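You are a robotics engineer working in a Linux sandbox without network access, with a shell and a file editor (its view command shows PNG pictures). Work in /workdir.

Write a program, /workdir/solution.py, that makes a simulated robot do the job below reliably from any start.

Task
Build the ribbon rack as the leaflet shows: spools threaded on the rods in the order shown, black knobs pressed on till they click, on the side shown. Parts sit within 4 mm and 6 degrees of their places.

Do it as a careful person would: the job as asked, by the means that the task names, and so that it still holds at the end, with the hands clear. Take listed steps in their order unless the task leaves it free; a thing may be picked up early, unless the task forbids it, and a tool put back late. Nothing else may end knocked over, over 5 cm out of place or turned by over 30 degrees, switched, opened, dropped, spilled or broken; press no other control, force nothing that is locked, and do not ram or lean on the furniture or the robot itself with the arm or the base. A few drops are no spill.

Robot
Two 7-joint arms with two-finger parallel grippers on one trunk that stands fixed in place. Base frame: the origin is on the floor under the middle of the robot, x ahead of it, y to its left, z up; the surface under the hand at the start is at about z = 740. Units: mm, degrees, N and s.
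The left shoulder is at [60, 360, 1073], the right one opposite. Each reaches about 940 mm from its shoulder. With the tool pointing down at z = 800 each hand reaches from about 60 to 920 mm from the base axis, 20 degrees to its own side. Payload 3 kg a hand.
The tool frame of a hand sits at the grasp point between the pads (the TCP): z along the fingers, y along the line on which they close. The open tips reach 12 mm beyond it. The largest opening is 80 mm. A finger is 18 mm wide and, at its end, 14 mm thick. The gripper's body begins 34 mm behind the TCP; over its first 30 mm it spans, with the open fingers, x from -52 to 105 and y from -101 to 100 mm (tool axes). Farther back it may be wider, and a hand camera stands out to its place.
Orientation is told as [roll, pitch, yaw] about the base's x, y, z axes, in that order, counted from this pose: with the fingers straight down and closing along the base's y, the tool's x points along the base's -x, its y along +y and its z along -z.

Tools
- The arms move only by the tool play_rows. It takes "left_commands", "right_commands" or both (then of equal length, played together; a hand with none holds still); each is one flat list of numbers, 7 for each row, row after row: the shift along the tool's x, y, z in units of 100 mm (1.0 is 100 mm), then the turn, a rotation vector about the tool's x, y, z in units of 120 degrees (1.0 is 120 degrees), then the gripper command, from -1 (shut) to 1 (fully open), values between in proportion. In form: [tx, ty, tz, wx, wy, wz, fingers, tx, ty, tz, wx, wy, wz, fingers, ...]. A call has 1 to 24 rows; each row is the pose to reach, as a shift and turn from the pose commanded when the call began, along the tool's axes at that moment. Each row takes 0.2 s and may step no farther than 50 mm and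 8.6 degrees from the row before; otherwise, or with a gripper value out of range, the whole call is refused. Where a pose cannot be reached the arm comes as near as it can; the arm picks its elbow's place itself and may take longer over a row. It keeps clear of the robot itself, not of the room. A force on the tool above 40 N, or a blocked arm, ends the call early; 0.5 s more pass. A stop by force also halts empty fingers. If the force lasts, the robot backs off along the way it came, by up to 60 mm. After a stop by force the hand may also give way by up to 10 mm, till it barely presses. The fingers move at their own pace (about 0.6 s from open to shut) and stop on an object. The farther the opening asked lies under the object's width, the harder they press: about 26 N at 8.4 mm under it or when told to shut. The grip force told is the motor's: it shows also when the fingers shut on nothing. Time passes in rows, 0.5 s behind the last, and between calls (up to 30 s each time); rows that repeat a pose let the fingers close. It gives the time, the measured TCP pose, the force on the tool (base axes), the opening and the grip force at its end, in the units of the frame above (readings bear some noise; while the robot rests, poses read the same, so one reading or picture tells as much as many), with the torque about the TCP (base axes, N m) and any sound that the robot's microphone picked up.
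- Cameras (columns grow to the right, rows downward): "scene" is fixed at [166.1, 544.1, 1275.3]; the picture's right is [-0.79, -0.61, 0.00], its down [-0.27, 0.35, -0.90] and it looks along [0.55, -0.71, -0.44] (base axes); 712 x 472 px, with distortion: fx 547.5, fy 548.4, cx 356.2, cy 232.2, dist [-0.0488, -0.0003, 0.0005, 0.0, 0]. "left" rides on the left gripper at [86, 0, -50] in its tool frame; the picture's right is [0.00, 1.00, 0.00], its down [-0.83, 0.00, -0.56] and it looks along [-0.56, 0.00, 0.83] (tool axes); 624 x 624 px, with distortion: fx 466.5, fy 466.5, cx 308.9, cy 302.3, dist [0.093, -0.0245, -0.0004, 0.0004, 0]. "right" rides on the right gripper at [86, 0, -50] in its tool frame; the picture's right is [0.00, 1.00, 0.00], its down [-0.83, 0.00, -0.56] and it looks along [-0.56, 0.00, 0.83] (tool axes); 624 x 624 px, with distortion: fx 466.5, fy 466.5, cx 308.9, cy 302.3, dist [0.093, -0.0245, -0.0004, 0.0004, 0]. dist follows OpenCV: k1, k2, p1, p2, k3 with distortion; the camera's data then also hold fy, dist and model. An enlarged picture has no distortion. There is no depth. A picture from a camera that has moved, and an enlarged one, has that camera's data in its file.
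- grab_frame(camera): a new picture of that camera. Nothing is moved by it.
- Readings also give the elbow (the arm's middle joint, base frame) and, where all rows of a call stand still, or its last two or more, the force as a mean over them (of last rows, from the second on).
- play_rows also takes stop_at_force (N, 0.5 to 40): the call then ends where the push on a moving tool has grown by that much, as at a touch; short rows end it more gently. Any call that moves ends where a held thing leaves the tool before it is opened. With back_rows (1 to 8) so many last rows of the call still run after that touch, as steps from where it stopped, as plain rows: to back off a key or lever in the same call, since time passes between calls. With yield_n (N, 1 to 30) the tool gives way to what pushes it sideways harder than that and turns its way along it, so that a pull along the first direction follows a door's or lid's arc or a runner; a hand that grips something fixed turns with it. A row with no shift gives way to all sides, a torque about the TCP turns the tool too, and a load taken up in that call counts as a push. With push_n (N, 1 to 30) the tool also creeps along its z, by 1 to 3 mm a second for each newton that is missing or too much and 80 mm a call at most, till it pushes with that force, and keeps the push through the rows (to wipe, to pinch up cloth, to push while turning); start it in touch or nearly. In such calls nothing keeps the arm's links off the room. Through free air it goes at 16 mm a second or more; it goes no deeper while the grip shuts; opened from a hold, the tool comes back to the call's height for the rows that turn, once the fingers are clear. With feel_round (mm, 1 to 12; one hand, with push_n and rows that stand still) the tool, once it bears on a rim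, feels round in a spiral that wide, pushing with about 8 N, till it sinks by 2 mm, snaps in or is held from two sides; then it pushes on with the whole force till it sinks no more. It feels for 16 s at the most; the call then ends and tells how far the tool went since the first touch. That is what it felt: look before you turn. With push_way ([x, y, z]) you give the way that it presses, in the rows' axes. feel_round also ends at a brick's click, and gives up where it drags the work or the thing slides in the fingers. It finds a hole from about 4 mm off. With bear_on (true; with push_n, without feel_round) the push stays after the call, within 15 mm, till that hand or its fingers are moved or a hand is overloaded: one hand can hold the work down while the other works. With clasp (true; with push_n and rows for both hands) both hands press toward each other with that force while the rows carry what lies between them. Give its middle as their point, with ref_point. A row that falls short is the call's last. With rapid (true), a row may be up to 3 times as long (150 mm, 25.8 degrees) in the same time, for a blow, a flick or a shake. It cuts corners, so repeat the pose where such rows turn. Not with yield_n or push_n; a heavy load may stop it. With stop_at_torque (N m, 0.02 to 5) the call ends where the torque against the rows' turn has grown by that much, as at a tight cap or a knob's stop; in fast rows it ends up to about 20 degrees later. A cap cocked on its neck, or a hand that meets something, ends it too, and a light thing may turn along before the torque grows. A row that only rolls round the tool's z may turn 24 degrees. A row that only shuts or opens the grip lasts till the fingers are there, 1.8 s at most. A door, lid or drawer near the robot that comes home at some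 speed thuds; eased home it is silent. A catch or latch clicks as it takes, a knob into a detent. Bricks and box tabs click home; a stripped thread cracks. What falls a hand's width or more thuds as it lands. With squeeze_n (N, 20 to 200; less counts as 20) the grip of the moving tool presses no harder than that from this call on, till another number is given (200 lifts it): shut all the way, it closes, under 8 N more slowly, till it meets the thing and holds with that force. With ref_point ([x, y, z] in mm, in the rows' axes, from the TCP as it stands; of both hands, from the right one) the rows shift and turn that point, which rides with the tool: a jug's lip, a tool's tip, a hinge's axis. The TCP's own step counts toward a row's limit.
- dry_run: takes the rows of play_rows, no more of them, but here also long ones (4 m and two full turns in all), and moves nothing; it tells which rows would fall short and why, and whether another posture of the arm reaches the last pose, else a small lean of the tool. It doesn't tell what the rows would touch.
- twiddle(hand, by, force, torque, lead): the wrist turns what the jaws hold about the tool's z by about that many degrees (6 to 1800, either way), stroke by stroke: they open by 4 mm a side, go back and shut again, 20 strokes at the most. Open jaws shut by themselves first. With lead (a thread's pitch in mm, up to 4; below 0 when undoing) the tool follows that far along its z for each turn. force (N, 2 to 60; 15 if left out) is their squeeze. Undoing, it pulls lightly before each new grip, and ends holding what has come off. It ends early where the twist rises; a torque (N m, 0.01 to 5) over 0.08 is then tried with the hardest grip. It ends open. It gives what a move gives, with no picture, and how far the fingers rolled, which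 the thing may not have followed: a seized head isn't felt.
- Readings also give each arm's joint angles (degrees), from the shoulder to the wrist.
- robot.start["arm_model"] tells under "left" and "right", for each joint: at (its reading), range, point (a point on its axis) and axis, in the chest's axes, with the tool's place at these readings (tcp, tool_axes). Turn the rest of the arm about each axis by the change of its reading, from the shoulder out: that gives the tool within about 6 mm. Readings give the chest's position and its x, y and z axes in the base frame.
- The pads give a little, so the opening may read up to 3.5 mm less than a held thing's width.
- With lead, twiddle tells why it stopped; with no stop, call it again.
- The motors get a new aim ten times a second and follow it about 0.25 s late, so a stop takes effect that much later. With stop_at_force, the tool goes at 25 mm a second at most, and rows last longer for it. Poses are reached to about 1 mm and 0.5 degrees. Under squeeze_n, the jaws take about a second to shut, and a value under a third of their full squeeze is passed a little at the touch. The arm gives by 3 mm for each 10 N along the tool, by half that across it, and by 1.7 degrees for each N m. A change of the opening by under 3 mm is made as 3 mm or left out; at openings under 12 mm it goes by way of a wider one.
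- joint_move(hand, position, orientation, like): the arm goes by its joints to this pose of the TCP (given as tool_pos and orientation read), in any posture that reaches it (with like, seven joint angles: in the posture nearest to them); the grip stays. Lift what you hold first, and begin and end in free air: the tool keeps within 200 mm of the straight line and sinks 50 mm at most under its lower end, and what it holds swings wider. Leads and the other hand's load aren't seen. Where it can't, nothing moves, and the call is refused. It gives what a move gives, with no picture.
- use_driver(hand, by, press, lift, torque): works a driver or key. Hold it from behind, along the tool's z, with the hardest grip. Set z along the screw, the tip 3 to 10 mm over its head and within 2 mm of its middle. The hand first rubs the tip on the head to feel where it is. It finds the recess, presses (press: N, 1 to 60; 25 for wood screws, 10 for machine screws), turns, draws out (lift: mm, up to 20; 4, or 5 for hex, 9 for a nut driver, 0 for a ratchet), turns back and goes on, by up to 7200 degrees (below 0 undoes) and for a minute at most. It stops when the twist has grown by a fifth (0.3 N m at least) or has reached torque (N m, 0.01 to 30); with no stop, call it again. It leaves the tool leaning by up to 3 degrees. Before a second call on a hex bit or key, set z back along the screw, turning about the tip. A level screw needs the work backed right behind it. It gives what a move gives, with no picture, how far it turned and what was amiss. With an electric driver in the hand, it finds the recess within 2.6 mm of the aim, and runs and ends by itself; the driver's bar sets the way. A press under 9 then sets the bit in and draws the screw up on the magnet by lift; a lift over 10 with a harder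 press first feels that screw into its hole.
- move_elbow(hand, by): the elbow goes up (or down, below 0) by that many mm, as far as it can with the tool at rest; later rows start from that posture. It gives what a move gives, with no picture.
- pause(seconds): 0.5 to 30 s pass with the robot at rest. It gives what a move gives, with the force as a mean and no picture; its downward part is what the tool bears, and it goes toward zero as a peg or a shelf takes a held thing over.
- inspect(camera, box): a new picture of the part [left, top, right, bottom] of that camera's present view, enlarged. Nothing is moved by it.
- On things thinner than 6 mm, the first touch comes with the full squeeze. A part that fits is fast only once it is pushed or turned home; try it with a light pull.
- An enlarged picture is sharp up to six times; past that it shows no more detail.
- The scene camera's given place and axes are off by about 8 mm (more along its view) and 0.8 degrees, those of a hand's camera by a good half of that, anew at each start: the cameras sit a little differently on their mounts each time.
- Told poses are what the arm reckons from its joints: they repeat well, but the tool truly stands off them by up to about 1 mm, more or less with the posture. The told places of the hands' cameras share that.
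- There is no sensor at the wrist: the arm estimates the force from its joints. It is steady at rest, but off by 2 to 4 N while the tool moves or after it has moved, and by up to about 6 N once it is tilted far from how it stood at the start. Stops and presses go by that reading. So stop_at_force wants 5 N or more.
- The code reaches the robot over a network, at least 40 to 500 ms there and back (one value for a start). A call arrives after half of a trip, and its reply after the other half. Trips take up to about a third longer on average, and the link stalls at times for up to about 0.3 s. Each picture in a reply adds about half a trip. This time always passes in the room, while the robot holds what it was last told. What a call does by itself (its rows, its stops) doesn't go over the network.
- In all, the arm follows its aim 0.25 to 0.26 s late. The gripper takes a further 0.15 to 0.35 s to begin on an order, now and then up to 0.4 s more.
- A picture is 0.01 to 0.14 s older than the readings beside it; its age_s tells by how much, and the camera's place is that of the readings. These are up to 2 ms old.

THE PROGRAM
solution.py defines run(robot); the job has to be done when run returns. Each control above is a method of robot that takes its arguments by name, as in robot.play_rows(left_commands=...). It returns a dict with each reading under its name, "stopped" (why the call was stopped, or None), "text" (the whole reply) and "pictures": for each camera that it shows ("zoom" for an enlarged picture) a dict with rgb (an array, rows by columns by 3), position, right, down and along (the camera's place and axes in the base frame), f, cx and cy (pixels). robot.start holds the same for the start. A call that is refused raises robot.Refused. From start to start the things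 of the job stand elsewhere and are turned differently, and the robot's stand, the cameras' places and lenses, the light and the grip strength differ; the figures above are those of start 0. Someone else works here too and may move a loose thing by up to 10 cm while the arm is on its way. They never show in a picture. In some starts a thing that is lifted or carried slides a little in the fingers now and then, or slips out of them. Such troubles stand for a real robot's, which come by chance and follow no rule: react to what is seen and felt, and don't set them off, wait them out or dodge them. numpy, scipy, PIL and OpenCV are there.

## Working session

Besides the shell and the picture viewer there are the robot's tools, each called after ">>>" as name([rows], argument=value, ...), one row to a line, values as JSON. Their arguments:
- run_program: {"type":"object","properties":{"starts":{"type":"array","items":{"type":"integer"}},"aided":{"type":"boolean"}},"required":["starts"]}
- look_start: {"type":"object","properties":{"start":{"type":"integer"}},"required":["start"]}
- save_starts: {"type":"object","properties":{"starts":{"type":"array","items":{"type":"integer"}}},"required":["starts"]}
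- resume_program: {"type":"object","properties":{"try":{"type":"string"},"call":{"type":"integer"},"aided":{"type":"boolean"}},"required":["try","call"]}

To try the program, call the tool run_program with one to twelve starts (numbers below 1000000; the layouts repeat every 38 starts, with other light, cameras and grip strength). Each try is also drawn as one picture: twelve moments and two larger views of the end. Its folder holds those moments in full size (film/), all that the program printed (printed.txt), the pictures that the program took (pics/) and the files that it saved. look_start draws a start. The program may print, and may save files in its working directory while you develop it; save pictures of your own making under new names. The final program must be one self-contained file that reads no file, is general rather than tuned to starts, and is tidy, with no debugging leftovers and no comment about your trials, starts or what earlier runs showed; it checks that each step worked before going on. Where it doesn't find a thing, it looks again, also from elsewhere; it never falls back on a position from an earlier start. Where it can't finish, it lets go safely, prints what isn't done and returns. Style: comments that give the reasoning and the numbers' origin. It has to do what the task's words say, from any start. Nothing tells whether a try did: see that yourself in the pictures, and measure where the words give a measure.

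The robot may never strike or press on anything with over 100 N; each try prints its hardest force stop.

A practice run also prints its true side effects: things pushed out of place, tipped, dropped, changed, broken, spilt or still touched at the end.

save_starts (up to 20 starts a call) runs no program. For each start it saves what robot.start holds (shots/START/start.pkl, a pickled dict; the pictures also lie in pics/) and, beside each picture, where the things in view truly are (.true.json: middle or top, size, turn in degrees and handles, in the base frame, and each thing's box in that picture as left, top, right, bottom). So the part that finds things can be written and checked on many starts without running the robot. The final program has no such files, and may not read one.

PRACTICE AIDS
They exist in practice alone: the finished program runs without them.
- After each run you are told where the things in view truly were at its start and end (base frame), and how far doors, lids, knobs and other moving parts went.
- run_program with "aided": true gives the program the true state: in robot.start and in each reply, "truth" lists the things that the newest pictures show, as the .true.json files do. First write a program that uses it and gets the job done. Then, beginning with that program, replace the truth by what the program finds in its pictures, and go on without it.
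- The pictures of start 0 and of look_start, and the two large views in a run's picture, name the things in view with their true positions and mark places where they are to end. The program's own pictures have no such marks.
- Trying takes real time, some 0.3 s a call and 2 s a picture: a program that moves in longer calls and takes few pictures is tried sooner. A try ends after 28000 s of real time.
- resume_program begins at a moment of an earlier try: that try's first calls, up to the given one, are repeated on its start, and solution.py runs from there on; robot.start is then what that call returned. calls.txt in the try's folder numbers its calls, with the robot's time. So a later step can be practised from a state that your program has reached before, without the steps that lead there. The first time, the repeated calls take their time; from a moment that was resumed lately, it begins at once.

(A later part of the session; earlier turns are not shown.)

```bash
cd /workdir && cat src/p4* src/p5*
```

```text
# --------------------------------------------------------------------------
# Seeing: a known shape is found by laying its edges on those of a picture
# --------------------------------------------------------------------------

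def loop(corners):
    return list(zip(corners, corners[1:] + corners[:1]))


def rectangle(xs, ys, z):
    return loop([(xs[0], ys[0], z), (xs[1], ys[0], z), (xs[1], ys[1], z), (xs[0], ys[1], z)])


def board(outline):
    """The edges of a board 12 thick that is sawn to this outline, midway on their bevels."""
    faces = [loop([(x, y, z) for x, z in outline]) for y in (-5.7, 5.7)]
    return faces[0] + faces[1] + [((x, -5.7, z), (x, 5.7, z)) for x, z in outline]


def circles(rings):
    """Short chords stand for circles; they are set out so that their middles lie on them."""
    lines = []
    for radius, z in rings:
        count = int(12 + 1.5 * radius)
        lines += loop(list(ring(radius / np.cos(np.pi / count), z, count)))
    return lines


def sampled(lines, spacing):
    """Points along the lines, and the lines' directions there."""
    points, directions = [], []
    for a, b in np.array(lines, float):
        count = max(int(np.linalg.norm(b - a) / spacing), 1)
        points.append(a + np.outer((np.arange(count) + 0.5) / count, b - a))
        directions.append(np.tile(unit(b - a), (count, 1)))
    return np.vstack(points), np.vstack(directions)


PROFILES = {'knob': KNOB_PROFILE[1:-1], 'rod': ROD_PROFILE[1:-1],
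            'spool': [(SPOOL_RADIUS, -10), (SPOOL_RADIUS, 10)],
            'loaded rod': (KNOB_PROFILE[1:-1] + [(SPOOL_RADIUS, z) for z in range(33, 134, 20)]
                           + [(r, LOADED_LENGTH - z) for r, z in KNOB_PROFILE[-2:0:-1]])}
EDGES = {
    'layout': sampled(rectangle(MAT_X, MAT_Y, 0)
                      + sum((rectangle((x - 24, x + 24), (y - 24, y + 24), 9) for x, y in HOLDERS), []) * 3
                      + sum((rectangle((-99, 99), (y - 17.3, y + 17.3), 12) for y in STANDS), [])
                      + [np.add(line, (0, y, 0)) for line in board(SIDE_OUTLINE) for y in STANDS], 8),
    'base': sampled(sum((rectangle((-102, 102), (-85, 85), z) for z in (0, BASE_TOP)), [])
                    + sum((rectangle((-90.5, 90.5), (y - 6.5, y + 6.5), BASE_TOP)
                           for y in (-SLOT_Y, SLOT_Y)), []), 4),
    'side': sampled(board([(90, 0), (-90, 0)] + SIDE_OUTLINE), 3),
    'side in a slot': sampled(board([(90, 13), (-90, 13)] + SIDE_OUTLINE), 3),
    # Long straight edges are everywhere, so a rail's ends count threefold.
    'rail': sampled([(a, b) for a, b in board(RAIL_OUTLINE)
                     for _ in range(3 if abs(a[0] + b[0]) == 160 else 1)], 3),
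    'spool': sampled(circles((r, z) for r in SPOOL_RINGS for z in (-10, 10)), 9),
    'knob': sampled(circles(PROFILES['knob']), 9),
    'rod': sampled(circles(PROFILES['rod']), 9),
    'loaded rod': sampled(circles(PROFILES['loaded rod']), 9),
}


def flanks(profile, eye):
    """The straight parts of a turned thing's outline, as seen from the eye (in its frame)."""
    lines = []
    for (r0, z0), (r1, z1) in zip(profile, profile[1:]):
        if abs(z1 - z0) > 4:
            grazing = (r0 + (r1 - r0) * (eye[2] - z0) / (z1 - z0)) / (np.hypot(*eye[:2]) + 1e-9)
            for sign in (1, -1):
                a = np.arctan2(eye[1], eye[0]) + sign * np.arccos(np.clip(grazing, -1, 1))
                lines.append([(r * np.cos(a), r * np.sin(a), z) for r, z in ((r0, z0), (r1, z1))])
    return sampled(lines, 2)


def edge_field(image):
    """An image's edges as complex numbers: twice the direction across, and a strength up to 1."""
    shade = np.log(image + 25)
    slope = cv2.Sobel(shade, cv2.CV_32F, 1, 0) + 1j * cv2.Sobel(shade, cv2.CV_32F, 0, 1)
    field = (slope ** 2).sum(2)
    return field / (np.abs(field) + 0.25)


class View:
    """A picture from a hand's camera."""

    def __init__(self, arm, picture):
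        self.arm, self.tool = arm, arm.tool
        self.f, self.centre = picture['f'], np.array([picture['cx'], picture['cy']])
        self.image = cv2.GaussianBlur(np.float32(picture['rgb']), (0, 0), 0.8)
        self.size = np.array(self.image.shape[1::-1])
        self.hands = arm.hand[:2] + arm.partner.hand

    @property
    def pose(self):
        return self.tool @ CAMERA @ twist(self.arm.mount)

    def project(self, points):
        local = carry(inv(self.pose), points)
        return local[..., :2] / np.maximum(local[..., 2:], 1e-3) * self.f + self.centre

    def colours(self, pixels, image=None):
        """The picture's colours at a table of pixel positions."""
        return cv2.remap(self.image if image is None else image, np.float32(pixels), None,
                         cv2.INTER_LINEAR, borderMode=cv2.BORDER_REPLICATE)

    def colour(self, points):
        """The median colour of some points in the room."""
        return np.median(self.colours(self.project(points)[None])[0], 0)

    def edge_maps(self):
        """For eight directions: how well an edge within a few pixels runs that way.

        Where edges abound, as in the wood's grain, they count less.
        """
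        field, maps = edge_field(self.image), []
        for way in np.arange(8) * np.pi / 8:
            along = np.maximum((field * np.exp(-2j * way)).real, 0) ** 2 / (np.abs(field) + 1e-6)
            near = cv2.GaussianBlur(cv2.dilate(np.float32(along), np.ones((5, 5))), (0, 0), 1.5)
            maps.append(near - 0.5 * cv2.GaussianBlur(near, (0, 0), 15))
        return np.array(maps)

    def hidden(self, points, things, grow):
        """Which points lie behind one of the things."""
        eye, found = self.pose[:3, 3], np.zeros(len(points), bool)
        rays = unit(points - eye)
        for thing in things:
            back = inv(thing.at)
            for solid in thing.solids:
                miss = np.linalg.norm(np.cross(rays, carry(thing.at, solid.middle) - eye), axis=1)
                near = np.flatnonzero((miss < solid.radius + 3 * abs(grow)) & ~found)
                if len(near):
                    found[near] = solid.blocks(carry(back, eye), carry(back, points[near]), grow)
        return found

    def shows(self, points, things=()):
        """Which points are in the picture and not behind a hand or these things."""
        pixels = self.project(points)
        inside = ((pixels > 6) & (pixels < self.size - 7)).all(1)
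        # Stop short of the points, so that what they rest on does not count as hiding them.
        short = points[inside] + 4 * unit(self.pose[:3, 3] - points[inside])
        inside[inside] = ~self.hidden(short, [*self.hands, *things], 0.8)
        return inside


class Edges:
    """The edges of a thing that a view should show, and where the picture has them."""

    def __init__(self, view, thing, others):
        self.view, self.thing = view, thing
        eye = view.pose[:3, 3]
        points, directions = EDGES[thing.kind]
        if thing.kind == 'side':
            slots = [other for other in others if other.kind in ('base', 'stand')]
            if clearance(carry(thing.at, [(0, 0, 6)]), 0, slots) < 0:
                points, directions = EDGES['side in a slot']
        if thing.kind in PROFILES:
            more = flanks(PROFILES[thing.kind], carry(inv(thing.at), eye))
            points, directions = np.vstack([points, more[0]]), np.vstack([directions, more[1]])
        world, along = carry(thing.at, points), directions @ thing.at[:3, :3].T
        rays = unit(world - eye)
        across = np.cross(rays, along)
        keep = np.linalg.norm(across, axis=1) > 0.25           # not seen end-on
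        keep &= ~view.hidden(world - rays, [thing], -0.45 if thing.kind in BOARDS else -0.15)
        if thing.kind == 'knob':       # black on black: only its outline can be seen
            beside = [view.hidden(world + 50 * rays + side * unit(across), [thing], 0)
                      for side in (1, -1)]
            keep &= ~(beside[0] & beside[1])
        self.share = keep.sum()
        keep &= view.shows(world, [other for other in others if other is not thing])
        self.share = keep.sum() / max(self.share, 1)           # how much of it is in view
        self.points = points[keep]
        step = unit(view.project(world + 0.1 * along) - view.project(world))[keep]
        self.normals = step[:, ::-1] * [1, -1]
        for rider in others:           # what is built on the base helps to place it
            if rider.carrier is thing and thing.kind == 'base':
                more = Edges(view, rider, others)
                self.points = np.vstack([self.points, carry(rider.place, more.points)])
                self.normals = np.vstack([self.normals, more.normals])
        self.found = self.pixels
        self.weights = np.zeros(len(self.points))

    @property
    def pixels(self):
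        return self.view.project(carry(self.thing.at, self.points))

    @property
    def misses(self):
        """How far the picture's edges lie from the thing's, in pixels."""
        return ((self.found - self.pixels) * self.normals).sum(1)

    def rates(self, frame):
        """Pixels that each edge moves per mm or degree that the thing moves in this frame."""
        camera, world = self.view.pose, carry(self.thing.at, self.points)
        local = carry(inv(camera), world)
        slope = (self.normals * local[:, :2]).sum(1) / local[:, 2]
        pull = np.c_[self.normals, -slope] * self.view.f / local[:, 2:] @ camera[:3, :3].T
        return np.c_[pull @ frame[:3, :3],
                     np.radians(np.cross(world - frame[:3, 3], pull)) @ frame[:3, :3]]

    def contrast(self, reach):
        """Across each edge, pixel by pixel: the step in colour as a share of the brightness."""
        lines = self.pixels[:, None] + self.normals[:, None] * np.arange(-reach - 1, reach + 2)[:, None]
        along = self.normals[:, None, ::-1] * [1.5, -1.5]
        left, middle, right = (self.view.colours(lines + k * along) for k in (-1, 0, 1))
        mean = (left + middle + right) / 3
        step = np.linalg.norm(mean[:, 2:] - mean[:, :-2], axis=2)
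        step -= 0.5 * np.linalg.norm(left - right, axis=2)[:, 1:-1]     # an edge that runs another way
        return np.maximum(step, 0) / (mean.mean((1, 2))[:, None] + 40)

    def match(self, reach):
        """Pair each edge with the picture's nearest strong one."""
        steps = self.contrast(reach + 1)
        before, here, after = steps[:, :-2], steps[:, 1:-1], steps[:, 2:]
        offsets = np.arange(-reach, reach + 1)
        merit = np.sqrt(here) * np.exp(-(offsets / reach) ** 2) * (here >= before) * (here > after)
        best = np.arange(len(steps)), merit.argmax(1)
        fine = (after - before)[best] / (2 * np.maximum(2 * here - before - after, 1e-6)[best])
        self.found = self.pixels + self.normals * (offsets[best[1]] + np.clip(fine, -0.5, 0.5))[:, None]
        self.weights = (merit[best] > 0) * np.clip((here[best] - 0.03) / 0.07, 0, 1)

    @property
    def support(self):
        """The share of the edges that the picture bears out, to 0.6 mm or a pixel and a bit."""
        if len(self.points) < 12:
            return 0.0
        pixels_per_mm = self.view.f / np.linalg.norm(self.thing.middle - self.view.pose[:3, 3])
        return np.mean(self.weights * (np.abs(self.misses) < max(1.2, 0.6 * pixels_per_mm)))


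class Guess:
    """Where a thing is thought to be, give or take (x, y, z, and turns about them).

    The spread counts along the given frame's axes.  By default that lies at the thing's middle
    and has the thing's own axes, for a board with z turned up however the board lies.
    """

    def __init__(self, thing, spread, frame=None):
        self.thing, self.spread = thing, np.array(spread, float)
        if frame is None:
            frame = (flat_pose(*thing.middle, heading(thing.at[:3, 0])) if thing.kind in BOARDS
                     else pose(thing.at[:3, :3], thing.middle))
        self.frame = frame
        self.relative = inv(self.frame) @ thing.at
        self.change = np.zeros(6)

    @property
    def moved_frame(self):
        return shift(*(self.frame[:3, :3] @ self.change[:3])) @ self.frame

    def move(self, by):
        self.change = self.change + by
        self.thing.at = self.frame @ twist(self.change) @ self.relative


MOUNT_SPREAD = np.array([5, 5, 5, 0.6, 0.6, 0.6])      # as the robot's description gives it


def adjust(guesses, matches, arm=None):
    """Least squares: move the things, and the arm's camera if given, onto the matched edges."""
    spread = np.concatenate([guess.spread for guess in guesses] + [MOUNT_SPREAD] * (arm is not None))
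    columns = {guess.thing: 6 * i for i, guess in enumerate(guesses)}
    for _ in range(4 if arm is None else 12):
        state = np.concatenate([g.change for g in guesses] + ([arm.mount] if arm else []))
        normal, right = np.diag(spread ** -2.0), -state / spread ** 2
        for edges in matches:
            at = columns[edges.thing]
            rates = np.zeros((len(edges.points), len(spread)))
            rates[:, at:at + 6] = edges.rates(guesses[at // 6].moved_frame)
            if arm:
                rates[:, -6:] = -edges.rates(edges.view.pose)
            misses = edges.misses
            # Stray edges count little; neighbouring points err alike, hence 1.5 pixels.
            scale = max(0.5, 1.5 * np.median(np.abs(misses)))
            weighted = rates.T * edges.weights / (1 + (misses / scale) ** 2) / 1.5 ** 2
            normal, right = normal + weighted @ rates, right + weighted @ misses
        step = np.linalg.solve(normal, right)
        for i, guess in enumerate(guesses):
            guess.move(step[6 * i:6 * i + 6])
        if arm:
            arm.mount = arm.mount + step[-6:]


def search(guess, matches):
    """Try random moves within the guess's spread, ever more finely around the best."""
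    rates = np.vstack([edges.rates(guess.moved_frame) for edges in matches])
    blur = np.sqrt(((rates * guess.spread) ** 2).sum(1).mean())
    reach = int(min(3 * blur + 4, 150))
    steps = np.vstack([edges.contrast(reach) for edges in matches])
    steps = np.float32(steps / (steps + 0.15))
    moves, width = np.zeros((1, 6)), guess.spread
    random = np.random.default_rng(0)
    while blur > 1:
        blur /= 2.5
        soft = cv2.GaussianBlur(steps, (0, 1), max(blur / 3, 0.5))
        moves = np.vstack([moves, moves[random.integers(len(moves), size=2500)]
                           + random.normal(size=(2500, 6)) * width])
        at = np.clip(np.rint(moves @ rates.T) + reach, 0, 2 * reach).astype(int)
        merit = soft[np.arange(len(soft)), at].mean(1) - 0.004 * ((moves / guess.spread) ** 2).sum(1)
        moves, width = moves[np.argsort(-merit)[:40]], width / 2.5
    guess.move(moves[0])


def fit_views(thing, views, others, spread, frame=None):
    """Move the thing to where the views show it, and return its matched edges in each."""
    guess = Guess(thing, spread, frame)
    for reach in (None, 5, 3, 2):
< truncated lines 306-311 >
...     search(guess, seen)
        else:
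            for edges in seen:
                edges.match(reach)
            adjust([guess], seen)
    return matches


def fit(thing, view, others, spread, frame=None):
    return fit_views(thing, [view], others, spread, frame)[0]


class Plan:
    """A view redrawn from above at one level, over the part of the bench that it shows."""
    CELL = 1.5

    def __init__(self, view, level, known=()):
        eye = view.pose[:3, 3]
        coarse = np.stack(np.meshgrid(np.arange(400, 940, 3.0), np.arange(-640, 560, 3.0), [level],
                                      indexing='ij'), -1)[:, :, 0]
        # What is known already is left out, down to the mat.
        deep = eye + (coarse - eye) * (eye[2] - MAT_Z) / (eye[2] - level)
        clear = view.shows(deep.reshape(-1, 3), known).reshape(coarse.shape[:2])
        left, top, width, height = cv2.boundingRect(cv2.dilate(np.uint8(clear), np.ones((21, 21))))
        part = slice(top, top + max(height, 1)), slice(left, left + max(width, 1))
        self.clear = clear[part].repeat(2, 0).repeat(2, 1)
        cells = np.dstack([*np.indices(self.clear.shape), np.zeros(self.clear.shape)])
        self.points = coarse[top, left] + self.CELL * cells
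        pixels_per_cell = self.CELL * view.f / abs(eye[2] - level)
        self.image = view.colours(view.project(self.points),
                                  cv2.GaussianBlur(view.image, (0, 0), 0.3 * pixels_per_cell))

    def likely_places(self, kind, top, yaws, count):
        """Where the edges of a thing's upper face, at this height in its frame, fit best.

        An edge is written as a complex number with twice its direction, so that a plain
        correlation rewards edges that run the right way and punishes those across.
        """
        field = edge_field(self.image).conj() * self.clear      # a plan's x counts rows
        field = cv2.GaussianBlur(np.float32(np.dstack([field.real, field.imag])), (0, 0), 0.8)
        points, directions = EDGES[kind]
        upper = np.abs(points[:, 2] - top) < (7 if kind == 'layout' else 0.1)
        half = int(np.hypot(*points[:, :2].T).max() / self.CELL) + 2
        merits = []
        for yaw in yaws:
            R = turn('z', yaw)
            at = np.rint(carry(R, points[upper])[:, :2] / self.CELL).astype(int) + half
            way = (carry(R, directions[upper])[:, :2] @ [1, 1j]) ** 2
            pattern = np.zeros((2 * half + 1, 2 * half + 1, 2), np.float32)
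            np.add.at(pattern, tuple(at.T), np.c_[way.real, way.imag] / upper.sum())
            merits.append(sum(cv2.filter2D(field[..., k], -1, pattern[..., k],
                                           borderType=cv2.BORDER_CONSTANT) for k in (0, 1)))
        merit, turns = np.max(merits, 0), np.argmax(merits, 0)
        peaks = np.argwhere((merit == cv2.dilate(merit, np.ones((13, 13)))) & (merit > 0.05))
        peaks = sorted(map(tuple, peaks), key=lambda peak: -merit[peak])[:count]
        return [flat_pose(*(self.points[peak] - [0, 0, top]), yaws[turns[peak]]) for peak in peaks]

    def dark_spots(self):
        """The middles of dark patches that are wide enough for a knob, the widest first."""
        brightness = self.image.max(2)
        dark = np.uint8(self.clear & (brightness < 0.55 * np.median(brightness)))
        width = cv2.GaussianBlur(cv2.distanceTransform(dark, cv2.DIST_L2, 3), (0, 0), 2) * self.CELL
        spots = []
        while width.max() > 4:
            peak = np.unravel_index(width.argmax(), width.shape)
            spots.append(self.points[peak])
            width[np.linalg.norm(self.points - spots[-1], axis=2) < 26] = 0
        return spots


class Relief:
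    """The heights of the known things around a point: the ground that a part may have fallen on."""
    CELL, INNER, BORDER = 5.0, 26, 21      # 130 mm each way, and half a side's length beyond

    def __init__(self, centre, things):
        half = self.INNER + self.BORDER
        places = centre[:2] + self.CELL * (np.dstack(np.indices((2 * half + 1,) * 2)) - half)
        self.heights = np.max([solid.tops(thing.at, places)
                               for thing in things for solid in thing.solids], 0)
        self.centre = centre
        self.places = places[self.BORDER:-self.BORDER, self.BORDER:-self.BORDER]

    def landings(self, skin):
        """For each place, where the origin of these points stops if they sink straight down."""
        skin = skin[np.argsort(skin[:, 2])]
        cells = np.rint(skin[:, :2] / self.CELL).astype(int) + self.BORDER
        lowest = np.unique(cells // 2, axis=0, return_index=True)[1]
        size = len(self.places)
        heights = np.max([self.heights[i:i + size, j:j + size] - z
                          for (i, j), z in zip(cells[lowest], skin[lowest, 2])], 0)
        return np.dstack([self.places, heights])

    def likely_poses(self, view, kind, attitudes, count):
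        """The poses in which a part that has landed here best accounts for the view's edges."""
        maps = view.edge_maps()
        camera = inv(view.pose)
        best, poses = np.full(self.places.shape[:2], -np.inf), np.zeros(self.places.shape[:2] + (4, 4))
        for attitude in attitudes:
            T = attitude @ shift(*-middle_of(kind))
            middles = self.landings(carry(T, SKINS[kind]))
            edges = Edges(view, Thing(kind, shift(*self.centre) @ T), [])
            some = slice(None, None, len(edges.points) // 60 + 1)
            ways = np.rint(np.angle(edges.normals[some] @ [1, 1j]) * len(maps) / np.pi).astype(int)
            local = (np.float32(carry(camera, middles))[:, :, None]
                     + np.float32(carry(T, edges.points[some]) @ camera[:3, :3].T))
            pixels = np.clip(local[..., :2] / local[..., 2:] * view.f + view.centre, 0, view.size - 1)
            merit = maps[ways % len(maps), np.int32(pixels[..., 1]), np.int32(pixels[..., 0])].mean(-1)
            better = merit > best
            best[better], poses[better] = merit[better], T
            poses[better, :3, 3] += middles[better]
        peaks = np.argwhere(best == cv2.dilate(best, np.ones((3, 3))))
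        log('   peaks', np.sort(best[tuple(peaks.T)])[::-1][:count])  #DBG
        return [poses[peak] for peak in sorted(map(tuple, peaks), key=lambda peak: -best[peak])[:count]]


# --------------------------------------------------------------------------
# Ways through the room
# --------------------------------------------------------------------------

# Roughly how far the hand travels per degree of each joint.
JOINT_LEVERS = np.array([14, 14, 10, 10, 6, 6, 3])
TRAVEL_GAP = 18.0      # the gap kept on the way, where the way's ends have that much


def camera_pose(target, distance, yaw, slant):
    """The tool's pose that has the camera look at the target, slant degrees off straight down."""
    T = hand_pose((0, 0, 0), yaw, slant - 34.2)
    return shift(*(target - carry(T @ CAMERA, (0, 0, distance)))) @ T


def is_free(spare, start, goal):
    """Is there room to spare all along the way on which the joints turn evenly?"""
    length, done = np.abs(goal - start) @ JOINT_LEVERS, 0.0
    while done < length:
        room = spare(start + (goal - start) * done / length)
        if room < 0:
            return False
        done += room + 10
    return True


def shortest_way(stops, passable):
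    """The way from stop 0 to stop 1, or None.  Only stretches that it would use are checked."""
    lengths = np.abs(np.array(stops)[:, None] - stops) @ JOINT_LEVERS + 150
    while True:
        before = dijkstra(lengths, indices=1, return_predecessors=True)[1]
        if before[0] < 0:
            return None
        way = [0]
        while way[-1] != 1:
            way.append(before[way[-1]])
        blocked = next((ends for ends in zip(way, way[1:]) if not passable(*sorted(ends))), None)
        if blocked is None:
            return [stops[i] for i in way[1:]]
        lengths[blocked] = lengths[blocked[::-1]] = np.inf


class Ways:
    """Knows what stands where, and takes the arms past it."""

    def __init__(self, robot):
        self.robot = Link(robot)
        self.arms = left, right = Arm(self.robot, 'left'), Arm(self.robot, 'right')
        left.partner, right.partner = right, left
        self.parts = []
        # Till the mat is seen, keep clear of the room wherever the robot may stand in it.
        self.furniture = [Thing(kind, flat_pose(725, y, MAT_Z, 0))
                          for y in (-150, 70) for kind in ('room', 'unseen')]
        self.bad_ground = []      # where a part that fell would be hard to get back
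        self.lane = []            # points that lead between those places
        self.random = np.random.default_rng(0)

    def things(self, *but):
        """All that stands or lies in the room."""
        return [thing for thing in self.furniture + self.parts
                if thing not in but and thing.carrier not in self.arms]

    def obstacles(self, arm):
        other = arm.partner
        return self.things() + other.hand + ([other.held] if other.held else [])

    def arm_gap(self, arm, joints, things, other_joints):
        """The arm's gap to the things, to the trunk and to the other arm in that posture."""
        centres, radii = arm.balls(joints)
        its_centres, its_radii = arm.partner.balls(other_joints)
        between = np.linalg.norm(centres[:, None] - its_centres, axis=2)
        between -= radii[:, None] + its_radii
        links, hand = slice(0, -HAND_BALLS), slice(-HAND_BALLS, None)
        between[hand, hand] = np.inf      # balls are too coarse for two hands that meet
        return min(clearance(centres[links], radii[links], things), between.min(),
                   (centres[hand, 0] - radii[hand]).min() - TRUNK_FRONT)

    def gap_at(self, arm, joints, things):
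        """The gap around the arm, its hand and what that holds."""
        tool = arm.links(joints)[0]
        gap = min(self.arm_gap(arm, joints, things, arm.partner.joints),
                  hand_clearance(tool, arm.gap, things))
        if arm.held:
            gap = min(gap, clearance(carry(tool @ arm.held.place, SKINS[arm.held.kind]), 0, things))
        return gap

    def route(self, arm, goal, zones, rounds):
        """Postures that lead to the goal without the hand passing over the zones, or None.

        It tries the direct way, then ways over the top, then some rounds of random detours.
        """
        things, start = self.obstacles(arm), arm.joints

        def gaps(joints):
            tcp = arm.links(joints)[0][None, :3, 3]
            return np.array([self.gap_at(arm, joints, things)]
                            + [clearance(tcp, 0, [zone], 100) for zone in zones])

        least = np.minimum([TRAVEL_GAP] + [0] * len(zones), np.minimum(gaps(start), gaps(goal)) - 3)

        def spare(joints):
            return (gaps(joints) - least).min()

        def lifts(joints):
            tool, high = arm.links(joints)[0], max(arm.links(q)[0][2, 3] for q in (start, goal))
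            poses = [shift(-back, 0, up) @ tool
                     for back, up in ((0, 60), (30, 130), (60, 200), (120, 120), (140, 250))]
            poses += [pose(tool[:3, :3], (*point[:2], high + up))
                      for point in (self.lane if zones else ()) for up in (0, 45)]
            return [q for q in (arm.follow(joints, T) for T in poses) if q is not None]

        if is_free(spare, start, goal):
            return [goal]
        stops, more = [start, goal], lifts(start) + lifts(goal) + lifts((start + goal) / 2)
        passable = functools.cache(lambda i, j: is_free(spare, stops[i], stops[j]))
        for _ in range(rounds + 1):
            stops += [q for q in more if arm.within_limits(q) and spare(q) > 0]
            way = shortest_way(stops, passable)
            if way:
                return way
            mixes = self.random.dirichlet([1, 1, 1], 12) @ [start, goal, arm.parked]
            more = mixes + self.random.normal(0, 12, mixes.shape)
        return None

    def travel(self, arm, goal):
        """Take the arm to a posture; with a part in the hand, over good ground if that can be."""
        way = (arm.held and self.route(arm, goal, self.bad_ground, 0)
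               or self.route(arm, goal, [], 8))
        if not way:
            raise Trouble(f'no free way for the {arm.side} arm')
        for stop in way:
            start = arm.joints
            # In short stretches joint_move has no cause to leave the way that was checked.
            count = int(np.abs(stop - start) @ JOINT_LEVERS / 1500) + 1
            for k in range(1, count + 1):
                joints = start + (stop - start) * k / count
                if np.abs(joints - arm.joints).max() > 0.5 and not arm.swing(joints):
                    self.creep(arm, joints)

    def creep(self, arm, goal):
        """Trace a way by straight rows; joint_move refuses some ends near the edge of reach."""
        start, things = arm.joints, self.obstacles(arm)
        count = int(np.abs(goal - start) @ JOINT_LEVERS / 250) + 1
        for k in range(1, count + 1):
            tool = arm.links(start + (goal - start) * k / count)[0]
            joints = arm.follow(arm.joints, tool)
            if joints is None or self.gap_at(arm, joints, things) < 2:
                raise Trouble(f'the {arm.side} arm finds no way on')
            arm.glide(tool, step=25)

    def get_clear(self, arm):
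        """Draw the hand back, or lift what it holds, if it is close to something."""
        things = self.obstacles(arm)
        best, way = min(self.gap_at(arm, arm.joints, things), 12), None
        for length in (15, 30, 50, 75):
            lifted, drawn = raised(arm.tool, length), arm.tool @ shift(z=-length)
            for goal in [lifted] if arm.held else [drawn, lifted]:
                joints = arm.follow(arm.joints, goal)
                gap = -np.inf if joints is None else min(self.gap_at(arm, joints, things), 12)
                if gap > best:
                    best, way = gap, goal
        if way is not None:
            arm.play(way, step=15, stop_at_force=20)

    def free_posture(self, arm, tool):
        """A posture for this pose that touches nothing and is near the present one, or None."""
        things = self.obstacles(arm)
        for joints in arm.choices(tool, arm.joints):
            if self.gap_at(arm, joints, things) > 10:
                return joints
        return None

    def go_to(self, arm, poses):
        """Go to the first of these poses that can be reached.  Tells whether there was one."""
        if not arm.partner.held:
            self.park(arm.partner)
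        for tool in poses:
            joints = self.free_posture(arm, tool)
            if joints is not None:
                self.travel(arm, joints)
                return True
        return False

    def park(self, arm):
        if np.abs(arm.joints - arm.parked).max() > 10:
            self.travel(arm, arm.parked)
```

```bash
cd /workdir && cat src/p6*
```

```text
# --------------------------------------------------------------------------
# Keeping track of the parts
# --------------------------------------------------------------------------

GROUND = ('mat', 'bench')
# A label's colour over that of the card around it, which takes the light and the cast out.
LABELS = {'red': (0.88, 0.27, 0.36), 'orange': (1.07, 0.74, 0.47), 'yellow': (1.10, 1.14, 0.65),
          'green': (0.36, 0.83, 0.56), 'teal': (0.30, 0.93, 1.19), 'blue': (0.28, 0.46, 1.21),
          'purple': (0.52, 0.31, 1.09), 'pink': (1.11, 0.87, 1.35), 'white': (1.16, 1.34, 1.77),
          'black': (0.20, 0.22, 0.28)}
# How far from where it was seen a part may be taken up again, as x, y, z and turns about them.
# Spools and knobs may lean over the mat's edge.
SPREADS = {'base': (4, 4, 0.7, 0.2, 0.2, 2), 'rail': (9, 4, 1, 1, 1, 2),
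           'spool': (4, 4, 2, 6, 6, 0.01), 'knob': (3, 3, 3, 4, 12, 0.01),
           'side': (2, 2, 1, 1, 0.3, 0.5), 'rod': (2, 2, 1, 1.5, 1.5, 0.01),
           'loaded rod': (3, 3, 3, 2, 2, 0.01), 'layout': (4, 4, 4, 0.4, 0.4, 1)}
# The share of edges borne out: a part in plain view has over 0.8, a look-alike up to 0.7.
SURE, LIKELY = 0.78, 0.55
FALLEN = 0.62      # for several views together, which never agree quite as well
# How a fallen part may lie, as (step of yaw, pitches, rolls): level, or else leaning.
ATTITUDES = {'side': [(5, [0], [0, 90, -90]), (6, [0, 10, -10], range(-105, 106, 15))],
             'rail': [(4, [0], [0, 90]), (5, range(8, 49, 8), [0, 90])],
             'spool': [(15, [0, 90], [0]), (20, range(15, 76, 15), [0])],
             'knob': [(15, [0, 92.5, 180], [0]), (20, [50, 70, 115, 135], [0])],
             'loaded rod': [(5, [0, 90], [0]), (5, range(50, 83, 8), [0])]}


def label_colour(view, spool):
    """The name of the colour on the face that the view shows."""
    face = 10 * np.sign(carry(inv(spool.at), view.pose[:3, 3])[2])
    points = [carry(spool.at, ring(radius, face, 48)) for radius in (17, 25.4)]
    shown = view.shows(points[0]) & view.shows(points[1])
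    if not shown.any():
        return None
    label, card = (view.colours(view.project(p[shown])[None])[0] for p in points)
    ratio = np.median((label + 5) / (card + 5), 0)
    log('    ratio', ratio)  #DBG
    return min(LABELS, key=lambda name: np.linalg.norm(np.log(ratio / LABELS[name])))


def looks_right(edges, least):
    """Are the edges there, and has the thing the colour that it should?"""
    view, thing = edges.view, edges.thing
    if edges.support < least:
        return False
    if thing.name in LABELS:
        return label_colour(view, thing) == thing.name
    if thing.kind == 'knob':
        shade = view.colours(edges.pixels[None] * 0.7 + edges.pixels.mean(0) * 0.3)[0]
        return np.median(shade, 0).max() < 0.6 * np.median(view.image)
    if thing.kind == 'rail':
        # Wooden, and unlike a strip of the bench it does not run on beyond its ends.
        def along(*xs):
            return carry(thing.at, [(x, 0, 10) for x in xs]) + (0, 0, 6)

        red, _, blue = view.colour(along(*range(-70, 71, 10)))
        steps = [np.log((view.colour(along(72 * end)) + 10) / (view.colour(along(94 * end)) + 10))
                 for end in (1, -1) if view.shows(along(72 * end, 94 * end)).all()]
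        return red > 1.05 * blue and all(np.linalg.norm(step) > 0.15 for step in steps)
    return True


def joint_support(matches):
    """The share of a thing's edges that several views bear out; nothing if they show few."""
    counts = np.array([len(edges.points) for edges in matches])
    if sum(edges.share for edges in matches) < 0.3 * len(matches):
        return 0.0
    return counts @ [edges.support for edges in matches] / counts.sum()


class Stock(Ways):
    """Finds the parts and keeps their places up to date."""

    def __init__(self, robot):
        super().__init__(robot)
        self.mat = self.base = None
        self.rods = []
        # The parts whose places are not known.
        self.astray = ([Thing('spool', None, colour) for colour in LABELS]
                       + [Thing(kind, None) for kind in ('rail', 'rail', 'knob', 'knob')])

    def named(self, name):
        return [part for part in self.parts + self.astray if part.name == name]

    def lose(self, part):
        part.join(None)
        self.parts.remove(part)
        self.astray.append(part)

    def regain(self, part, at):
        part.at = at
        self.astray.remove(part)
        self.parts.append(part)
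        log('   found', part.name, (inv(self.mat.at) @ np.r_[part.middle, 1])[:3].round(1), 'x', part.at[:3, 0].round(2), 'z', part.at[:3, 2].round(2))  #DBG

    def in_the_way(self):
        """What may hide something from a camera."""
        return self.parts + [thing for thing in self.furniture if thing.kind in ('stand', 'holder')]

    def level_at(self, point):
        """The height of the mat, or of the bench beside it."""
        x, y, _ = carry(inv(self.mat.at), point)
        return MAT_Z if MAT_X[0] < x < MAT_X[1] and MAT_Y[0] < y < MAT_Y[1] else BENCH_Z

    def levelled(self, part):
        """The nearest pose in which the part would rest on the mat, the bench or the base."""
        up = part.at[2, :3]
        if part.kind in BOARDS or abs(up[2]) > 0.7:
            level_up = up * (np.abs(up) == np.abs(up).max())
        else:
            level_up = np.r_[unit(up[:2]), -np.radians(KNOB_DIP) * (part.kind == 'knob')]
        R = part.at[:3, :3] @ Rotation.align_vectors([up], [level_up])[0].as_matrix()
        T = pose(R, part.middle) @ shift(*-middle_of(part.kind))
        levels = [self.level_at(part.middle)]
        if clearance(np.array([(*part.middle[:2], MAT_Z + 9)]), 0, [self.base]) < 0:
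            levels = [MAT_Z + BASE_TOP] + [MAT_Z + SLOT_FLOOR] * (part.kind == 'side')
        return raised(T, min(levels - carry(T, SKINS[part.kind])[:, 2].min(), key=abs))

    def rest(self, edges):
        """One view tells height poorly, so a loose part that nearly lies level is taken to."""
        part = edges.thing
        if part.kind not in SKINS or part.carrier or part.witnesses:
            return edges
        twin = Thing(part.kind, self.levelled(part))
        if not part.is_at(twin.at, 6, 12 if part.kind == 'knob' else 5):
            return edges
        rested = fit(twin, edges.view, [other for other in self.in_the_way() if other is not part],
                     (3, 3, 0.1, 0.1, 0.1, 3), shift(*twin.middle))
        if rested.support < edges.support - 0.2:
            return edges
        part.at, rested.thing = twin.at, part
        return rested

    def spot(self, view, kind):
        """Level parts of this kind that the view shows and that are not known, as matched edges."""
        known = self.in_the_way()
        if kind == 'spool':
            guesses = [[T] for T in Plan(view, MAT_Z + 20).likely_places(kind, 10, [0], 12)]
        elif kind == 'knob':
            guesses = []
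            for spot in Plan(view, MAT_Z + 10, known).dark_spots():
                x, y, _ = carry(inv(self.mat.at), spot)
                if BENCH_FRONT - 10 < x < MAT_X[1] and abs(y) < MAT_Y[1] + 30 and len(guesses) < 8:
                    p = [*spot[:2], self.level_at(spot)]
                    guesses.append([resting(kind, p, yaw) for yaw in range(0, 360, 30)]
                                   + [shift(*p), raised(shift(*p), KNOB_LENGTH) @ turn('x', 180)])
        else:
            plan = Plan(view, MAT_Z + 20, known)
            guesses = [[T] for T in plan.likely_places(kind, 20, np.arange(-90, 90, 2.5), 6)]
        found = []
        for poses in guesses:
            if self.is_taken(Thing(kind, poses[0]), found):
                continue
            fits = [fit(Thing(kind, T), view, known, SPREADS[kind]) for T in poses]
            edges = self.rest(max(fits, key=lambda edges: edges.support))
            log('   spot', kind, edges.thing.middle.round(1), 'support', round(edges.support, 2), 'share', round(edges.share, 2), looks_right(edges, SURE))  #DBG
            if edges.share > 0.6 and looks_right(edges, SURE):
                found += [] if self.is_taken(edges.thing, found) else [edges]
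        return sorted(found, key=lambda edges: -edges.support)

    def is_taken(self, thing, found=()):
        """Would the thing lie in another, or off the bench?"""
        others = self.in_the_way() + [edges.thing for edges in found]
        x, y, _ = carry(inv(self.mat.at), thing.middle)
        return (not (BENCH_FRONT - 15 < x < 190 and abs(y) < 560)
                or clearance(thing.middle[None], 0, others) < 3)

    def confirm(self, part, view, spread=None):
        """Refit a part: True if it is there, False if it is gone, None if the view cannot tell."""
        before = part.at
        edges = self.rest(fit_views(part, [view] + part.witnesses, self.in_the_way(),
                                    SPREADS[part.kind] if spread is None else spread)[0])
        there = looks_right(edges, LIKELY)
        log('   confirm', part.name, 'support', round(edges.support, 2), 'share', round(edges.share, 2), there, 'moved', untwist(inv(before) @ part.at).round(1), 'at', part.middle.round(1))  #DBG
        if not there or len(edges.points) < 30:
            part.at = before
            return False if edges.share > 0.6 else None
        return True

    def take_stock(self, view, *but):
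        """Strike off the small parts that are gone from their places, and add those that show."""
        for part in self.things(*but):
            if part.kind in SMALL_PARTS and not part.carrier:
                in_view = Edges(view, part, self.in_the_way()).share > 0.8
                if in_view and self.confirm(part, view) is False:
                    self.lose(part)
        for kind in SMALL_PARTS:
            if any(part.kind == kind for part in self.astray):
                for edges in self.spot(view, kind):
                    name = label_colour(view, edges.thing) if kind == 'spool' else kind
                    for part in [part for part in self.astray if part.name == name][:1]:
                        self.regain(part, edges.thing.at)

    # ---- the first look round

    def find_mat(self, view):
        """Place the mat by its edges, holders and stands, and with it the room."""
        places = Plan(view, MAT_Z + 6).likely_places('layout', 6, np.arange(-5, 5.5, 1), 4)
        fits = [fit(Thing('layout', T), view, [], SPREADS['layout']) for T in places]
        best = max(fits, key=lambda edges: edges.support * min(edges.share, 0.4), default=None)
        log('   mat', np.round([(e.support, e.share) for e in fits], 2).tolist())  #DBG
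        if best is None or best.support < 0.5 or best.share < 0.25:
            return False
        self.lay_out(flat_pose(*best.thing.at[:2, 3], MAT_Z, heading(best.thing.at[:3, 0])))
        return True

    def lay_out(self, M):
        """Set down all that goes with the mat's pose."""
        self.mat = Thing('mat', M)
        self.furniture = ([self.mat] + [Thing(kind, M) for kind in ('bench', 'room', 'cloths')]
                          + [Thing('stand', M @ shift(y=y)) for y in STANDS]
                          + [Thing('holder', M @ shift(x, y)) for x, y in HOLDERS])
        self.base = Thing('base', M @ shift(x=-20))
        self.rods = [Thing('rod', M @ shift(x, y)) for x, y in HOLDERS]
        self.parts = [self.base, *self.rods] + [Thing('side', M @ shift(y=y)) for y in STANDS]
        self.bad_ground = [Thing('before the mat', M), Thing('over the rack', self.base.at)]
        self.bad_ground[1].join(self.base)
        self.lane = carry(M, [(-200, y, 0) for y in (-140, 0, 140)])
        for arm in self.arms:
            arm.parked = arm.posture_over(M[1, 3] + 420 * arm.outward)

    def find_base(self, view, ahead):
        """Find the base, with what is built on it; of its two like ends, take that lying ahead."""
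        base, before, found = self.base, self.base.at, []
        others = [thing for thing in self.in_the_way() if base not in (thing, thing.carrier)]
        plan = Plan(view, MAT_Z + BASE_TOP, others)
        for base.at in plan.likely_places('base', BASE_TOP, ahead + np.arange(-90, 90, 2.5), 6):
            edges = fit(base, view, self.in_the_way(), SPREADS['base'])
            log('   spot base', base.middle.round(1), round(heading(base.at[:3, 0]), 1), 'support', round(edges.support, 2), 'share', round(edges.share, 2))  #DBG
            if edges.share > 0.25 and edges.support > 0.65:
                found.append((edges.support, base.at))
        base.at = max(found, key=lambda pair: pair[0], default=(0, before))[1]
        return bool(found)

    def calibrate(self, arm, views):
        """Find how the camera sits on the hand: each spool must lie at one place in all views."""
        spools, matches = [], []
        for view in views:
            for edges in self.spot(view, 'spool'):
                name = edges.thing.name = label_colour(view, edges.thing)
                same = [spool for spool in spools if spool.name == name
                        and np.linalg.norm(spool.middle - edges.thing.middle) < 25]
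                spools += [] if same else [edges.thing]
                # Keep the matched points where they are on the spool as it was first seen.
                edges.thing = (same or [edges.thing])[0]
                matches.append(edges)
        for _ in range(2):
            guesses = []
            for spool in spools:
                if angle_between(spool.at[:3, 2], Z_AXIS) < 3:
                    spool.at = shift(*spool.middle[:2], MAT_Z + SPOOL_HEIGHT / 2)
                    guesses.append(Guess(spool, (9, 9, 0.5, 0.3, 0.3, 0.01)))
                else:
                    guesses.append(Guess(spool, (9, 9, 5, 5, 5, 0.01)))
            adjust(guesses, matches, arm)
            log('  calibrated', arm.side, arm.mount, [round(float(np.median(np.abs(e.misses))), 2) for e in matches])  #DBG
            # A spool that was moved between two views does not fit, and is left out.
            matches = [edges for edges in matches if np.median(np.abs(edges.misses)) < 1]
        return len(matches) - len({edges.thing for edges in matches}) >= 4

    def overviews(self, arms):
        """Pictures of the middle of the mat, and of each arm's own half from several sides."""
        for arm, (x, y, distance, yaw, slant) in itertools.product(arms, (
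                (-135, 20, 390, 0, 20), (-80, 270, 350, 0, 24), (-70, 270, 330, -50, 30),
                (-70, 270, 320, 60, 30), (-100, 280, 230, 20, 20))):
            targets = carry(self.mat.at, [(x - back, y * arm.outward, 0) for back in (0, 30, 60)])
            poses = [camera_pose(target, distance, yaw * arm.outward, slant) for target in targets]
            if not arm.held and self.go_to(arm, poses):
                yield arm.look()

    def first_look(self):
        """Find the mat, set up both cameras and take stock."""
        left, right = self.arms
        for arm, x, y in ((left, 640, -40), (right, 640, -40), (left, 660, 60), (right, 660, -140)):
            if self.go_to(arm, [camera_pose(np.array([x, y, MAT_Z]), 410, 0, 20)]):
                if self.find_mat(arm.look()):
                    break
        else:
            raise Trouble('the mat with the kit is nowhere to be seen')
        views = {}
        for arm in (arm, arm.partner):
            views[arm] = list(self.overviews([arm]))
            if not self.calibrate(arm, views[arm]):
                raise Trouble(f'the {arm.side} camera sees too few spools to be set up')
        self.find_mat(views[arm][0])
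        # The rack is built with its tall end to the back or, on a crosswise base, to the right.
        if not any(self.find_base(view, -45) for view in views[left] + views[right]):
            raise Trouble('the base is nowhere to be seen')
        for pair in itertools.zip_longest(views[left], views[right]):
            for view in filter(None, pair):
                self.take_stock(view)

    # ---- parts that have fallen or were moved

    def nearest_arms(self, point):
        return sorted(self.arms, key=lambda arm: np.linalg.norm(arm.tool[:3, 3] - point))

    def views_of(self, point, distance, yaws, slants=(45, 35)):
        """Pictures of a point from aslant, along those of these headings that an arm manages."""
        for arm, yaw in itertools.product(self.nearest_arms(point), yaws):
            poses = [camera_pose(point, distance, yaw, slant) for slant in slants]
            if not arm.held and self.go_to(arm, poses):
                yield arm.look()

    def guesses(self, part, views, centre):
        """Lists of poses that a fallen part may have, those that are cheapest to find first."""
        yield list(part.haunts.values())
        ground = [thing for thing in self.things() if thing.kind != 'room']
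        # It may also have slid under something that stands out from the rack or a rod.
        reliefs = [Relief(centre, things)
                   for things in (ground, [thing for thing in ground if not thing.carrier])]
        for step, pitches, rolls in ATTITUDES[part.kind]:
            attitudes = [turn('z', yaw) @ turn('y', pitch) @ turn('x', roll) for yaw, pitch, roll
                         in itertools.product(range(0, 360, step), pitches, rolls)]
            for relief in reliefs:
                yield [T for view in views
                       for T in relief.likely_poses(view, part.kind, attitudes, 6)]

    def refine(self, part, views, at):
        """Fit a twin of the part to the views, starting from this pose."""
        twin = Thing(part.kind, at, part.name)
        for spread in ((4, 4, 4, 5, 5, 4), (1.5, 1.5, 1.5, 1.5, 1.5, 1.5)):
            matches = fit_views(twin, views, self.in_the_way(), spread)
        return matches

    def right_way_round(self, part, views, matches):
        """A rail differs from its upturned self only by the notches, a rod by its knob's colour."""
        at = matches[0].thing.at
        upturned = at @ shift(*2 * middle_of(part.kind)) @ turn('x', 180)
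        if part.kind == 'rail':
            return max(matches, self.refine(part, views, upturned), key=joint_support)
        if part.kind == 'loaded rod':
            head, knob = (sum(view.colour(carry(T, ring(5, 7))).sum() for view in views)
                          for T in (at, upturned))
            matches[0].thing.at = at if knob < head else upturned
        return matches

    def hunt(self, part, centre):
        """Look from three sides for a part that may lie anyhow near this point."""
        centre = np.array([*centre[:2], MAT_Z + 20])
        views = list(itertools.islice(
            self.views_of(centre, 310, (0, 65, -65, 35, -35, 100, -100), (30, 20, 40)), 3))
        for view in views:
            self.take_stock(view)
        for count, poses in enumerate(self.guesses(part, views, centre)):
            if part not in self.astray or len(views) < 2:
                break
            fits = [self.refine(part, views, T) for T in poses]
            for matches in sorted(fits, key=joint_support, reverse=True):
                twin = matches[0].thing
                log('   hunt', part.name, twin.middle.round(), 'z', twin.at[:3, 2].round(2), round(joint_support(matches), 2), [(round(e.support, 2), round(e.share, 2), looks_right(e, LIKELY)) for e in matches], self.is_taken(twin))  #DBG
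                if joint_support(matches) < FALLEN:
                    break
                if (any(looks_right(edges, LIKELY) for edges in matches)
                        and (count == 0 or not self.is_taken(twin))):
                    self.regain(part, self.right_way_round(part, views, matches)[0].thing.at)
                    part.witnesses = [] if part.is_at(self.levelled(part), 3, 3) else views
                    break

    def seek(self, part):
        """Find a part that is astray: where it was last, else anywhere on the mat."""
        if part.at is not None:
            self.hunt(part, part.middle)
        views = self.overviews(self.arms)
        while part in self.astray and part.kind in SMALL_PARTS and (view := next(views, None)):
            self.take_stock(view)
        tiles = carry(self.mat.at, box((-170, -10), (-290, -100, 100, 290), (0,)))
        if part.at is not None:
            tiles = sorted(tiles, key=lambda centre: np.linalg.norm(centre - part.middle))
        for centre in tiles:
            if part in self.astray:
                self.hunt(part, centre)
```

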